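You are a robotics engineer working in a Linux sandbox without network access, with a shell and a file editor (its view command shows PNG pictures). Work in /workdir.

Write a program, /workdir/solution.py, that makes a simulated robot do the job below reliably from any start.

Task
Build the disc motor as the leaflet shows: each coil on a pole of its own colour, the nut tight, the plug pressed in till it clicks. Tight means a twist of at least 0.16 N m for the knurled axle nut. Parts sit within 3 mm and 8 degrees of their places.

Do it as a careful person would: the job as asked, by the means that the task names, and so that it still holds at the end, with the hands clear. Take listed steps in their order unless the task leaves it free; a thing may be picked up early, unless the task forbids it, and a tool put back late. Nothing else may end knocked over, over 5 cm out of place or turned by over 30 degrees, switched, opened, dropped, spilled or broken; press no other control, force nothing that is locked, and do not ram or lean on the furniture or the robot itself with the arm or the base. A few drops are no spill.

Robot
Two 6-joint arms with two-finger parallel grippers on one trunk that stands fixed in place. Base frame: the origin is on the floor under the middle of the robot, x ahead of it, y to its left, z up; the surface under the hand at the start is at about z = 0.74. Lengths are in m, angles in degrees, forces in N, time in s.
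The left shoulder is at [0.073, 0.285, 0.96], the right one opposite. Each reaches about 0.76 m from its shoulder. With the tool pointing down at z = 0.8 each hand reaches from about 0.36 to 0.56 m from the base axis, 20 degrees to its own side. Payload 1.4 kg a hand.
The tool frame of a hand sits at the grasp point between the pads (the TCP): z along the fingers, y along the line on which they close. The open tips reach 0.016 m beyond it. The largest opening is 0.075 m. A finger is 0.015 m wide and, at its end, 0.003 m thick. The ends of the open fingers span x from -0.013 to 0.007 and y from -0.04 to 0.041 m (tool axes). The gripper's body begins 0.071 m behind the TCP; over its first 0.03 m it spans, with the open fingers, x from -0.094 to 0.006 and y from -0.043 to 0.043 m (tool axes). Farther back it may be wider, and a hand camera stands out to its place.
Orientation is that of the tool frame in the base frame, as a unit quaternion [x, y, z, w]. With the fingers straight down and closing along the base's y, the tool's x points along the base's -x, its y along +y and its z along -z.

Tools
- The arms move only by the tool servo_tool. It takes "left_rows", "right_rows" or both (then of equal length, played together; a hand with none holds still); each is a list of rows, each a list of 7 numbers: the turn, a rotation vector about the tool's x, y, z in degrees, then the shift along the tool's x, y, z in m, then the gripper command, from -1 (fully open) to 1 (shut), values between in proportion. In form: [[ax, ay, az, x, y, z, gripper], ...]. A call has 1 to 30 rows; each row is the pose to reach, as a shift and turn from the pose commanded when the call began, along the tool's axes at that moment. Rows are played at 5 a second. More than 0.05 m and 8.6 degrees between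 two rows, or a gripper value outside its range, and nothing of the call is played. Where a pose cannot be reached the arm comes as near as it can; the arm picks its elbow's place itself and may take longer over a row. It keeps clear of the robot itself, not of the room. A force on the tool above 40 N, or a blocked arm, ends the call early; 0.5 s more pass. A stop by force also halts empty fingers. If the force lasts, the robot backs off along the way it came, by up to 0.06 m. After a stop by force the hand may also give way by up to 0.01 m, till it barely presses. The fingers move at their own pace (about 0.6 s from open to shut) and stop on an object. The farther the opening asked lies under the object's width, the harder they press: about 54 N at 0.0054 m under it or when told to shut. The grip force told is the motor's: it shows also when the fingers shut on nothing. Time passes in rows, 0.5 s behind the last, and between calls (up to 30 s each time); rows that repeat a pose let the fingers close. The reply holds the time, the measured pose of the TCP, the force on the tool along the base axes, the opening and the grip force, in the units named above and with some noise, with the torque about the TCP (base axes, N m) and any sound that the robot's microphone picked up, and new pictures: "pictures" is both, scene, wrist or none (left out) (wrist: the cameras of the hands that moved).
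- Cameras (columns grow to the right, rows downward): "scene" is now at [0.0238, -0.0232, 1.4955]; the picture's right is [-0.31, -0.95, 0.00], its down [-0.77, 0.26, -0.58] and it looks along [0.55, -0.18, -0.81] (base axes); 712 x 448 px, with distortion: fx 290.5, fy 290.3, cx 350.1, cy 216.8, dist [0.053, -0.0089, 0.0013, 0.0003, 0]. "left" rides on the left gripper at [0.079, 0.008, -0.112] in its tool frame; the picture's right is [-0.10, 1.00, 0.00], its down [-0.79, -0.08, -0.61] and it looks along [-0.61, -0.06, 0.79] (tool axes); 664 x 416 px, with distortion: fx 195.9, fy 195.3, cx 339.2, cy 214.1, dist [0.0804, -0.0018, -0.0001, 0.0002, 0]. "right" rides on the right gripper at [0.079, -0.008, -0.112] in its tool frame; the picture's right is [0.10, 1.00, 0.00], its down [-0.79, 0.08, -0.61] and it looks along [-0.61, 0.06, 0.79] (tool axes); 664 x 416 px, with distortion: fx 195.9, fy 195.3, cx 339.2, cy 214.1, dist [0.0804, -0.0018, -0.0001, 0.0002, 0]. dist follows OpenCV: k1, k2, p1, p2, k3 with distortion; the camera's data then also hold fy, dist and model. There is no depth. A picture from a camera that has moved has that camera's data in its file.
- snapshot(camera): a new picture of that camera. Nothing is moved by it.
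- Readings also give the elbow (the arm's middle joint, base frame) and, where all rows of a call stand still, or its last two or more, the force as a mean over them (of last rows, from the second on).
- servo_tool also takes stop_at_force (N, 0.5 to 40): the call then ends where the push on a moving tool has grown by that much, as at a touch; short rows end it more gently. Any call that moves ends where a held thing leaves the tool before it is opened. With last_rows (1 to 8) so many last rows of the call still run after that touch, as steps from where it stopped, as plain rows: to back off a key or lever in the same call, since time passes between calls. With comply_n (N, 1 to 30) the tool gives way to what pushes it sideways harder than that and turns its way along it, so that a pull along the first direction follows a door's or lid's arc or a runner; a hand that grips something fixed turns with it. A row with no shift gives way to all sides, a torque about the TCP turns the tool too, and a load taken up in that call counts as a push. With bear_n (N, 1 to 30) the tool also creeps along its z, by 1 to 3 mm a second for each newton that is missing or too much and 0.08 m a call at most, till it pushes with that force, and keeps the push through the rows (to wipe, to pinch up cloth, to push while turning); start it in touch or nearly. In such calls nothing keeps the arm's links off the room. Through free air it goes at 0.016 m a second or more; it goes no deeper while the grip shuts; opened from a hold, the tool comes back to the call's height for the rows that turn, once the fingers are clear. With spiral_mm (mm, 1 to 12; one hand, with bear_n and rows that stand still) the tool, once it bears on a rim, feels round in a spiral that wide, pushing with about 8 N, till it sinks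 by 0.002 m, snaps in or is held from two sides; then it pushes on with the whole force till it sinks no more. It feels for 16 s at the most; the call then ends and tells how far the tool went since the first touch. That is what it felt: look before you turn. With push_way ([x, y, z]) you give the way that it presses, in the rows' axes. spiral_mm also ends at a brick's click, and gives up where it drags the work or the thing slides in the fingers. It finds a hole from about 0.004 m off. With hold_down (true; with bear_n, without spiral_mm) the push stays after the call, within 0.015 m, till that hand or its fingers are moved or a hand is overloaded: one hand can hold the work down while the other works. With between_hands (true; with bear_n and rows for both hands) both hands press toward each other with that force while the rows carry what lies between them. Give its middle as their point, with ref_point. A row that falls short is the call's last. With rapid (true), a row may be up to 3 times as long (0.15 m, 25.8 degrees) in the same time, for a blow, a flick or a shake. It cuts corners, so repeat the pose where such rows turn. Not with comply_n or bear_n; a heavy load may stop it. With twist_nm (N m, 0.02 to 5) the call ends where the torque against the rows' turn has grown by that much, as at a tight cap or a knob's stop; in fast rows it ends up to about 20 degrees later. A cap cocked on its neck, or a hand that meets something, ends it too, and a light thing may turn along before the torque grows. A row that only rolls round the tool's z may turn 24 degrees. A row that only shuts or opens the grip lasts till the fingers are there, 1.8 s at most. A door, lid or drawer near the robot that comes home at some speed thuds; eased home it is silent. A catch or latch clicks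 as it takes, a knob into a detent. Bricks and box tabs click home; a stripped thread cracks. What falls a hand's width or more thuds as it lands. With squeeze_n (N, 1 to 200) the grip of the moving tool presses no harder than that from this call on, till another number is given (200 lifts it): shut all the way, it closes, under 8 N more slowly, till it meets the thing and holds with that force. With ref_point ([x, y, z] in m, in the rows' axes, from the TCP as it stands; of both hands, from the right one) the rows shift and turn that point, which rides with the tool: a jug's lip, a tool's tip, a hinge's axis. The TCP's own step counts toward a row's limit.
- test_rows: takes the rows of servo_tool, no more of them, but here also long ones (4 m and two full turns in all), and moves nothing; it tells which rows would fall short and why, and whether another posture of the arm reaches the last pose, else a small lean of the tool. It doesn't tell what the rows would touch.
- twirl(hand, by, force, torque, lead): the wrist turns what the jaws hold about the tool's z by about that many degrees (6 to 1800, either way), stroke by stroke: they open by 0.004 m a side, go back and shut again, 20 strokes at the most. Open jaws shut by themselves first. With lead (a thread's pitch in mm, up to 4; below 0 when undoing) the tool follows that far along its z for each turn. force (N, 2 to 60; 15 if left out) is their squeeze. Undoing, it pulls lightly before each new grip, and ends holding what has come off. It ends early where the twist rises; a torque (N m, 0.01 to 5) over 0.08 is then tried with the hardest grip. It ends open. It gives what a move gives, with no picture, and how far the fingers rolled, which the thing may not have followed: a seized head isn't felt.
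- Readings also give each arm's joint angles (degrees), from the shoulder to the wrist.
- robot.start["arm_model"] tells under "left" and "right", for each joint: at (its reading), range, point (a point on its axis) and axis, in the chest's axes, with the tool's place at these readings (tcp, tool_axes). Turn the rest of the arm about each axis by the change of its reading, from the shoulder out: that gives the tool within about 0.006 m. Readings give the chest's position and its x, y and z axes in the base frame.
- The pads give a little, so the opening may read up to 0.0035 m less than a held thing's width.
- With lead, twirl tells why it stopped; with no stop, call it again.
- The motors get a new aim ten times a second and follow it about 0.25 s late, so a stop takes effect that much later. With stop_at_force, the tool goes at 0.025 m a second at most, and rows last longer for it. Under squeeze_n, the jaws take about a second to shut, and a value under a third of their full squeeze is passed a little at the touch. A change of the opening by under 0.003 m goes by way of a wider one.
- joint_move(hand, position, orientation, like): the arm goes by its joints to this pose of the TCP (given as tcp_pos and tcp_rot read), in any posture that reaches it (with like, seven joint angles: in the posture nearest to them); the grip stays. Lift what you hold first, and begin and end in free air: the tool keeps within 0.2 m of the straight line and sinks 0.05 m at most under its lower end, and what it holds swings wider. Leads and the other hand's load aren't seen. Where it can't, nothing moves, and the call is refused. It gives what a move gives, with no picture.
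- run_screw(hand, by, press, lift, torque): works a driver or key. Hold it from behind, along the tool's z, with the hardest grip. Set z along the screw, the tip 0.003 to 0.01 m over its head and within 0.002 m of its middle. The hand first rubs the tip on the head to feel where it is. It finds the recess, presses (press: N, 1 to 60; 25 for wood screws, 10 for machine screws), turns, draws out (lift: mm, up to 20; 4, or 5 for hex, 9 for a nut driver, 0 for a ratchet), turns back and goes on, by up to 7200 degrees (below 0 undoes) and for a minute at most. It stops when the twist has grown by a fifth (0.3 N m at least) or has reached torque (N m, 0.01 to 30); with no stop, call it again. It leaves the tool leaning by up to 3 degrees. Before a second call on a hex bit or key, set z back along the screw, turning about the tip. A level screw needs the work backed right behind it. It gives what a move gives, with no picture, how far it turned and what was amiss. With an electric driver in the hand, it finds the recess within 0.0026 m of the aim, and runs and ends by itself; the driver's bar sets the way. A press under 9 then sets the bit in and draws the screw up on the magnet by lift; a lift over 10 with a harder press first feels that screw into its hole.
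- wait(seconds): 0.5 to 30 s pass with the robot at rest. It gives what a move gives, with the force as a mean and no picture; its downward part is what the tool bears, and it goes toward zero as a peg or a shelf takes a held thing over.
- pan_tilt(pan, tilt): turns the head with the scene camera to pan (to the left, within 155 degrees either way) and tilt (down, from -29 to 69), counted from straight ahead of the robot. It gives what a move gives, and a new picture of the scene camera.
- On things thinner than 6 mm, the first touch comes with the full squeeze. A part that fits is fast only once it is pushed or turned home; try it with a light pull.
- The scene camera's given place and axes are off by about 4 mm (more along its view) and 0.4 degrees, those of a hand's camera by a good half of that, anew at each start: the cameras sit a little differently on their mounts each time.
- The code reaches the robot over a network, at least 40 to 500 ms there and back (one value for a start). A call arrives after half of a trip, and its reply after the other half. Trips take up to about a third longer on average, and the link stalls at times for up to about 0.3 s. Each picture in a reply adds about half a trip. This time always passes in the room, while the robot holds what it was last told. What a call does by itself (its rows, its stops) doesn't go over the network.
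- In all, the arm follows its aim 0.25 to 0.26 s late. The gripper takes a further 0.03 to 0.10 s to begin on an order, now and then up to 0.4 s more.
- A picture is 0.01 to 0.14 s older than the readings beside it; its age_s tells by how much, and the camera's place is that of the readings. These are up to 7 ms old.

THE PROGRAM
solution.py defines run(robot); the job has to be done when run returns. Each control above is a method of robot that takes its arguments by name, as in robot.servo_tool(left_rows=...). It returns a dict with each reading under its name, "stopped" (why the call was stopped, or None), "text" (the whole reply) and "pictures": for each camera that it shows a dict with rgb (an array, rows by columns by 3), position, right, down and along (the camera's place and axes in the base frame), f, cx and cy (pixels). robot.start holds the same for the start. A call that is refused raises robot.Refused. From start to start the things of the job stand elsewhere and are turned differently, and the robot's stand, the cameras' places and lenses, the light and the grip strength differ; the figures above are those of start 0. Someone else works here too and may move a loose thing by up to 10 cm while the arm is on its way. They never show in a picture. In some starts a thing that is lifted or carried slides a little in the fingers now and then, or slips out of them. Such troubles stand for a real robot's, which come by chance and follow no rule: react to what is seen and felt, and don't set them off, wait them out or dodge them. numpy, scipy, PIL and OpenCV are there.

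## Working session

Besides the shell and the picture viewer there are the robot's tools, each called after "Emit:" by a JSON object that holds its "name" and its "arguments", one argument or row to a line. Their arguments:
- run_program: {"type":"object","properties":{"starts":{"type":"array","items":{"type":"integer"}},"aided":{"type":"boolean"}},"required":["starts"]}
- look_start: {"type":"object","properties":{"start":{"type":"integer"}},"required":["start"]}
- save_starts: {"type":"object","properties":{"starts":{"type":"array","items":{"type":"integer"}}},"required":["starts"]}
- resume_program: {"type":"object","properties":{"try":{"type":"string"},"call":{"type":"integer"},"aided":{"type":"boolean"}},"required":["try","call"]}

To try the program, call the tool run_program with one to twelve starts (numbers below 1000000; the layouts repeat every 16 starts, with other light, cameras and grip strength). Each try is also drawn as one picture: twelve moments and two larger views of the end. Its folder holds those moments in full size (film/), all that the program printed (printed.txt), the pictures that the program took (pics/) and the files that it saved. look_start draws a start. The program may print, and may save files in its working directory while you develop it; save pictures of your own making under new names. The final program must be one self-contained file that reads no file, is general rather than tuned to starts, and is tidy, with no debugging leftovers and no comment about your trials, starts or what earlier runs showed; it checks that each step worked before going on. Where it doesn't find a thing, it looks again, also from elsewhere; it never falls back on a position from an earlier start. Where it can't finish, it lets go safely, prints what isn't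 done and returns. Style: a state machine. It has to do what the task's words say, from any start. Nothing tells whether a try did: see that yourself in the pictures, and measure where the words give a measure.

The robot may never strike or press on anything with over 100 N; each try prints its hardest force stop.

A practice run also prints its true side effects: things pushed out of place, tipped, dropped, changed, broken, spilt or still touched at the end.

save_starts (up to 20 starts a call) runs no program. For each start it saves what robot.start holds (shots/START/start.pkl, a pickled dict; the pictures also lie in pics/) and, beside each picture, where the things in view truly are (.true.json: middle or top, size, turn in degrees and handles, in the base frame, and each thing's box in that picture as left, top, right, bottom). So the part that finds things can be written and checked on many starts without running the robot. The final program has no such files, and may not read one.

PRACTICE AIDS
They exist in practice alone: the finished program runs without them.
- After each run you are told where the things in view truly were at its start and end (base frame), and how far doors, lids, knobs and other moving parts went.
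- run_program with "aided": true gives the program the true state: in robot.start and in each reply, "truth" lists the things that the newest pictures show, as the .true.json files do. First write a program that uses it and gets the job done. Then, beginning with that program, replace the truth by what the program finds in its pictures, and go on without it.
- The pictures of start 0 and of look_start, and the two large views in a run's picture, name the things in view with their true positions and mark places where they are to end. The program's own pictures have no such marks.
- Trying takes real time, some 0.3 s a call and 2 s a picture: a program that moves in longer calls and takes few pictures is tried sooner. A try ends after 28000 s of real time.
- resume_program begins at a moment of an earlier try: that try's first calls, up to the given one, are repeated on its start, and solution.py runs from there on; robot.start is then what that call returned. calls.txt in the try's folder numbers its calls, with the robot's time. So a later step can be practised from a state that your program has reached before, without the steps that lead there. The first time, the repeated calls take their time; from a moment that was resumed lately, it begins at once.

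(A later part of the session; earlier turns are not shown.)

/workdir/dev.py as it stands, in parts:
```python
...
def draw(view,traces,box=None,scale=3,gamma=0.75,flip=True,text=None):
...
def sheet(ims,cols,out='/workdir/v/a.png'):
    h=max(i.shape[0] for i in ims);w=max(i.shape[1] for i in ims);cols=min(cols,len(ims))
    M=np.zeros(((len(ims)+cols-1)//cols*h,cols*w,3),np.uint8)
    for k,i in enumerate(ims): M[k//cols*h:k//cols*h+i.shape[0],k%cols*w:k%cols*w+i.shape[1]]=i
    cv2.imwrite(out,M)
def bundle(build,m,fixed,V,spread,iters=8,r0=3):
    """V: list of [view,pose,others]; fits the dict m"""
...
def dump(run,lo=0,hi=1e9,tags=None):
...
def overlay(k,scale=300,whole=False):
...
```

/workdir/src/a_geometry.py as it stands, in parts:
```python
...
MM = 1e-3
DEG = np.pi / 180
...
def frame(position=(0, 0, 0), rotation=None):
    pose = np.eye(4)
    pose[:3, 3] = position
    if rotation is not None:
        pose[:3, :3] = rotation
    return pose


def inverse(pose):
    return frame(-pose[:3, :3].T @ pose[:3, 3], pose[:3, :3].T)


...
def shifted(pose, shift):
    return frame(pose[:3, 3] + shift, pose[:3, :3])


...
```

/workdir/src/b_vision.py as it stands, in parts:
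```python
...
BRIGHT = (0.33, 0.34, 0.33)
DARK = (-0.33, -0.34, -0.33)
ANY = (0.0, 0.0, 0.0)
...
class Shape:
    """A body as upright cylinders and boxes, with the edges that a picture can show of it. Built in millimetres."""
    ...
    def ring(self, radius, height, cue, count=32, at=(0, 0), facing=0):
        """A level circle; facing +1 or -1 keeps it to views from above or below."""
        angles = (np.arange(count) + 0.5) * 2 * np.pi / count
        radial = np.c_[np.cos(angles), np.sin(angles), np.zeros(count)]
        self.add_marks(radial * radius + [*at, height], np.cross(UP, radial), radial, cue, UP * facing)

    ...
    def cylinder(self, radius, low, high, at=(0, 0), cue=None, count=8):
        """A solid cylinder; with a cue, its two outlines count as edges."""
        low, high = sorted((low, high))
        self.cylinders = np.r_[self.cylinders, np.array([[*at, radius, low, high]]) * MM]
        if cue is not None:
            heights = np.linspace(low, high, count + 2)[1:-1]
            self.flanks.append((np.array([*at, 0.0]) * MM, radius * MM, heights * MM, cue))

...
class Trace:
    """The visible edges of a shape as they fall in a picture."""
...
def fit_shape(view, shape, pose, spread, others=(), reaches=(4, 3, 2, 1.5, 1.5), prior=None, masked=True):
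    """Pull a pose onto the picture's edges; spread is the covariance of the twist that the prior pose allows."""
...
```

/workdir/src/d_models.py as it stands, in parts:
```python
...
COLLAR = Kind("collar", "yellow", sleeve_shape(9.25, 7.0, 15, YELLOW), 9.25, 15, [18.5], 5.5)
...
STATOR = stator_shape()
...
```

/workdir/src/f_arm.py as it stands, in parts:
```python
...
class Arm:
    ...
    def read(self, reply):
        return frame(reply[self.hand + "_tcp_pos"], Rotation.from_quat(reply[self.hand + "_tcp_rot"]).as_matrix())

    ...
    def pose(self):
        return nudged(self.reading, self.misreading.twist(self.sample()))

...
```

View /workdir/v/a.png

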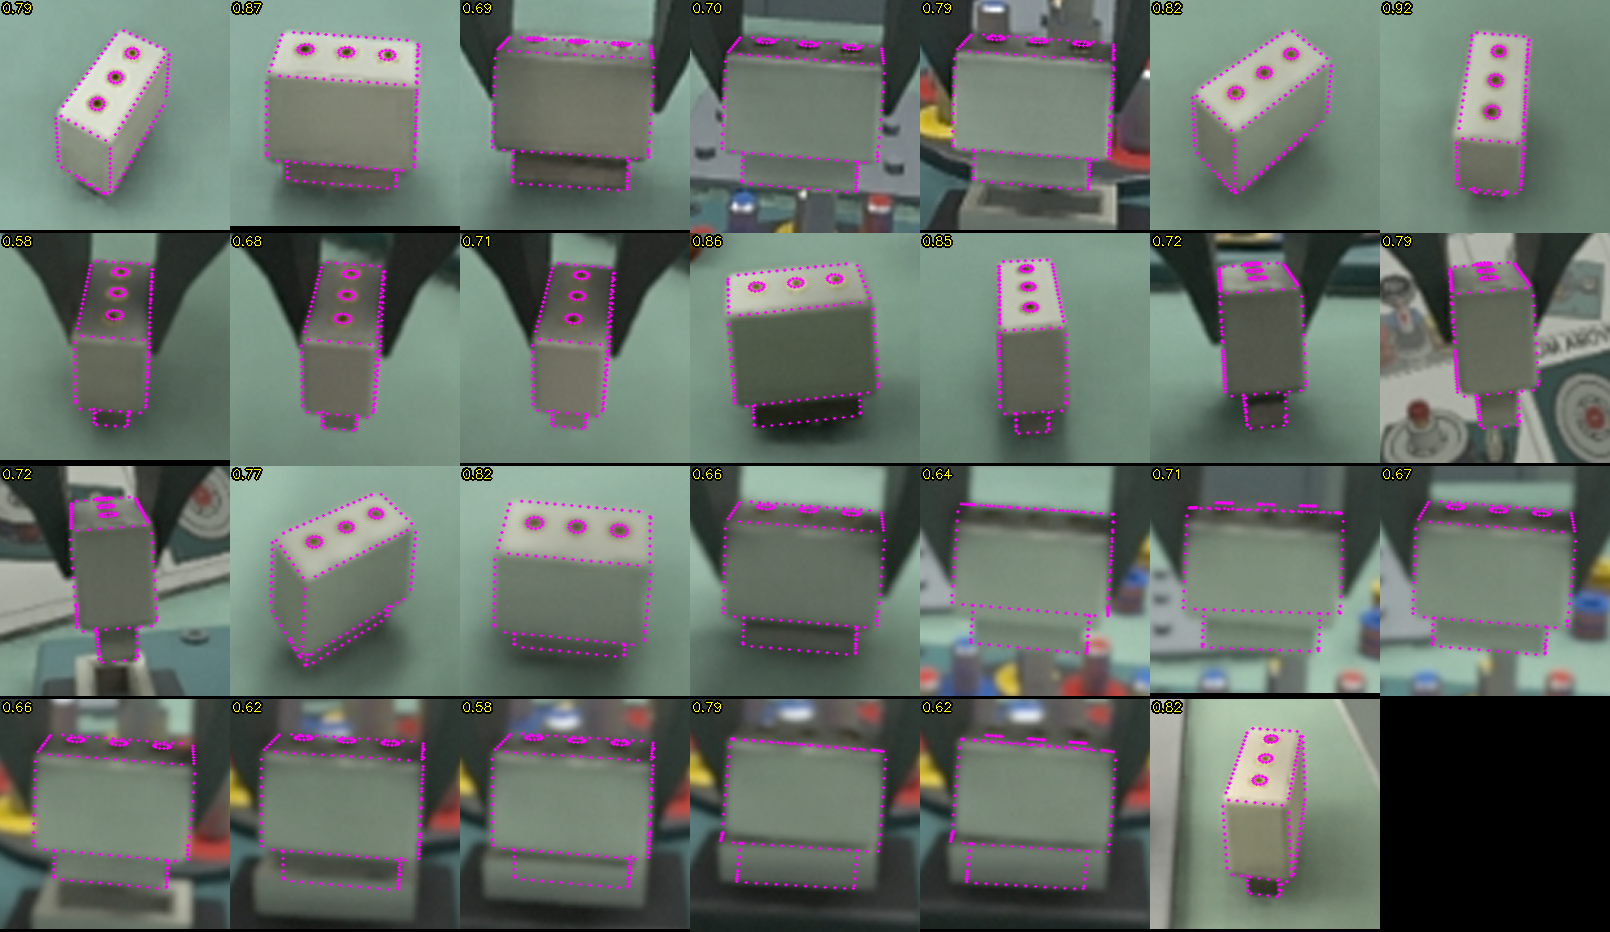

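```bash
cd /workdir && python - <<'E'
from dev import *
D=dump('010_start14',349,467,['locate','hold','seated'])+dump('011_start14',90,131,['locate','hold'])[:4]
ims=[overlay(k,260) for k in D if k.get('kind',k.get('held',[0])[0] if k['tag']=='seated' else 0) is not None and (k['kind'] if 'kind' in k else k['held'][0])!='bearing']
print(len(ims));sheet(ims[:28],7)
E
```

```text
19
```

View /workdir/v/a.png

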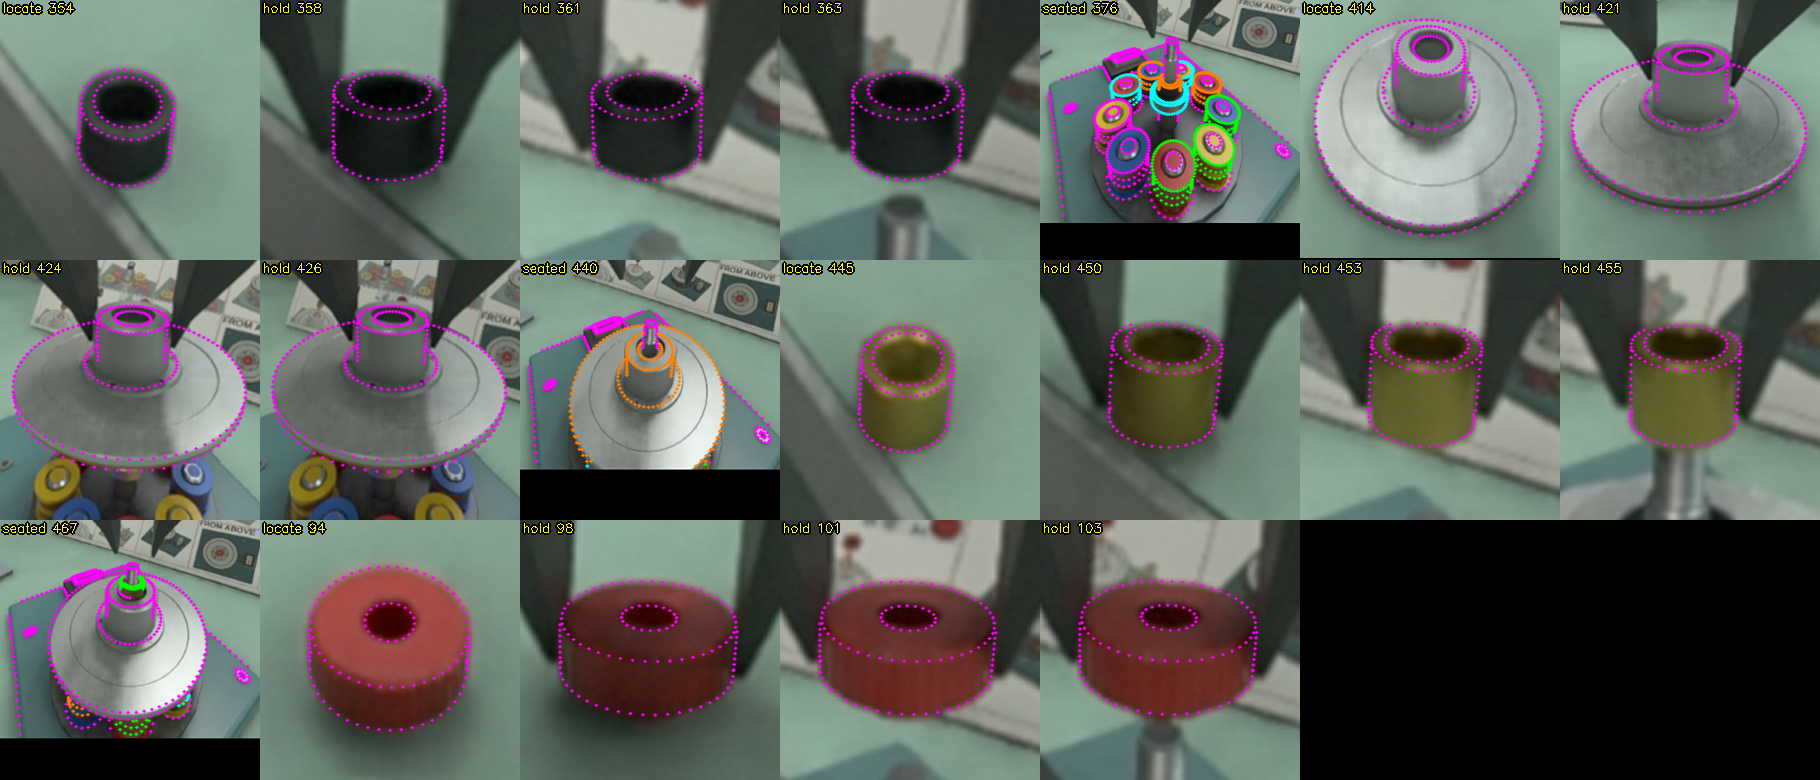

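```bash
cd /workdir && cat > t_rotor.py <<'E'
from dev import *
def build(m):
    s=Shape()
    s.cylinder(m['R']-.3,m['lo'],m['hi']); s.ring(m['R'],m['hi'],ANY,90); s.ring(m['R2'],m['lo'],ANY,90)
    s.ring(m['g'],m['gz'],BRIGHT,60)
    s.ring(m['f'],m['fz'],ANY,48)
    s.cylinder(m['h'],m['fz'],m['top'],cue=ANY,count=10)
    s.ring(m['h2'],m['top'],ANY,48); s.ring(m['b'],m['top'],DARK,32)
    return s
m=dict(R=63,R2=63,lo=-16.4,hi=-10.8,g=44,gz=-10.5,f=29,fz=-8.5,h=22,h2=21.5,top=18,b=11)
D=dump('010_start14',409,467,['locate','hold','sight'])
V=[]
for k in D:
    v=k['view']
    if k['tag']=='sight':
        if k['n']>=440: V.append([v,k['stator']@frame([0,0,(49+18)*MM]),[(STATOR,k['stator'])]+([(COLLAR.shape,k['held'][1])] if k['held'] else []),k['stator']])
    elif k['kind']=='rotor':
        if k['tag']=='hold': v.pose=k['mount']
        V.append([v,k['pose'] if k['tag']=='locate' else k['raw'],[]])
m=bundle(build,m,['R'],V,[4*MM]*3+[4*DEG]*3,10,4)
S=build(m)
for d in V:
    if len(d)>3: print((inverse(d[3])@d[1])[:3,3]/MM,(inverse(d[3])@d[1])[:3,2]/DEG)
sheet([draw(d[0],[Trace(d[0],S,d[1],d[2])],scale=470,text='%.2f'%fit_shape(d[0],S,d[1],[4*MM]*3+[4*DEG]*3,d[2]).support) for d in V[:8]],4)
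E
python t_rotor.py
```

```text
{'R': 63, 'R2': 63.1, 'lo': -15.3, 'hi': -10.86, 'g': 48.76, 'gz': -11.76, 'f': 28.74, 'fz': -10.4, 'h': 22.11, 'h2': 22.62, 'top': 20.16, 'b': 12.29} [(-15.4, 0.55, 24), (-10.9, 0.13, 31), (-10.3, 0.23, 8), (20.2, 0.27, 29)]
[ 0.5  -1.1  63.42] [-0.21  0.07 57.3 ]
[ 0.5  -1.14 63.45] [-0.17 -0.01 57.3 ]
[ 0.68 -1.14 63.52] [-0.16  0.08 57.3 ]
[ 0.62 -1.12 63.63] [-0.13 -0.03 57.3 ]
```

View /workdir/v/a.png

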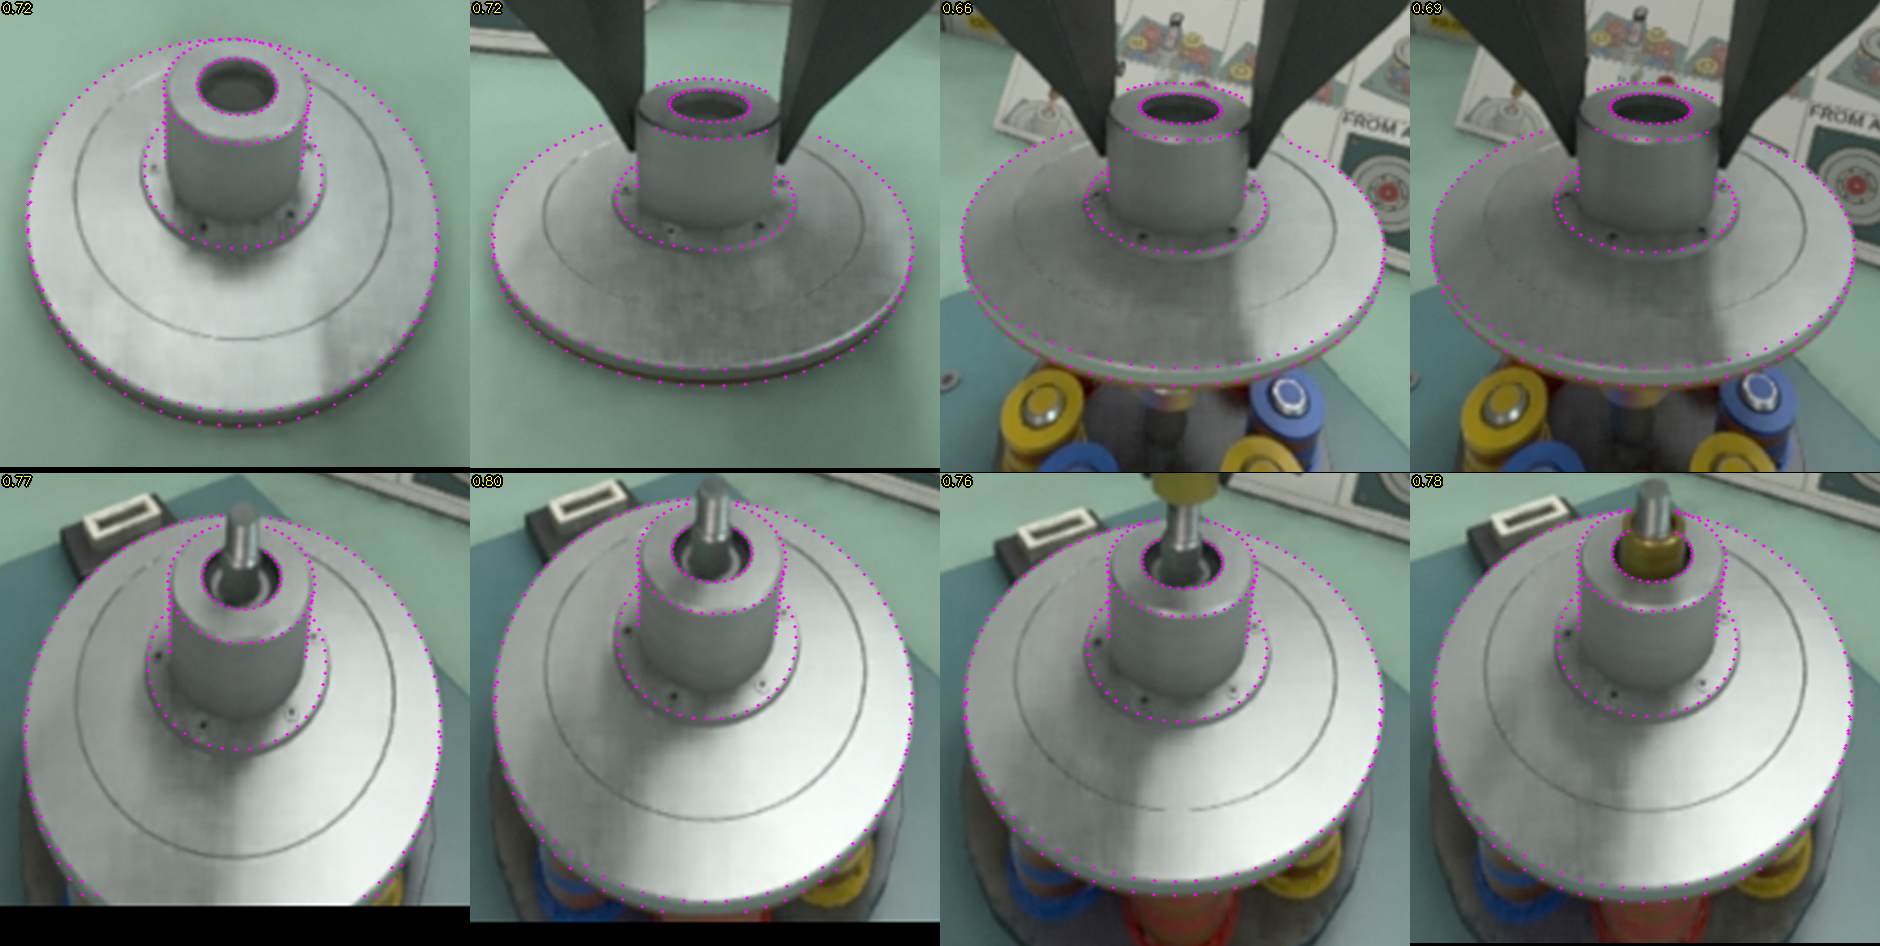

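```bash
cd /workdir && cat > t_rotor2.py <<'E'
exec(open('t_rotor.py').read().split('m=bundle')[0].replace("    s.ring(m['g'],m['gz'],BRIGHT,60)\n",""))
m=dict(R=62.45,R2=62.55,lo=-17.2,hi=-12.75,f=28.5,fz=-11.5,h=21.9,h2=22.2,top=18,b=12.15)
W=[d for d in V if len(d)>3]
for d in W: d[1]=d[3]@frame([0,0,.067])
m=bundle(build,m,[],W,[.02*MM]*3+[.02*DEG]*3,10,1.5)
S=build(m)
for d in V:
    f=fit_shape(d[0],S,d[1] if len(d)>3 else shifted(d[1],d[1][:3,2]*.003),[4*MM]*3+[4*DEG]*3,d[2]);print('%.2f'%f.support,(inverse(d[3])@f.pose)[:3,3]/MM if len(d)>3 else f.pose[:3,3]/MM)
E
python t_rotor2.py
```

```text
{'R': 62.51, 'R2': 62.24, 'lo': -18.04, 'hi': -12.99, 'f': 29.05, 'fz': -12.03, 'h': 21.87, 'h2': 22.37, 'top': 17.35, 'b': 11.91} [(-18.0, 0.44, 28), (-13.0, 0.34, 35), (-12.0, 0.37, 13), (17.3, 0.54, 26)]
0.70 [ 609.12 -298.15  757.15]
0.67 [ 3.91 -0.32 17.35]
0.68 [ 3.27  0.16 17.91]
0.70 [ 3.31  0.15 17.86]
0.78 [-0.31 -0.5  67.01]
0.77 [-0.34 -0.45 66.98]
0.79 [-0.22 -0.43 66.9 ]
0.76 [-0.21 -0.46 66.96]
```

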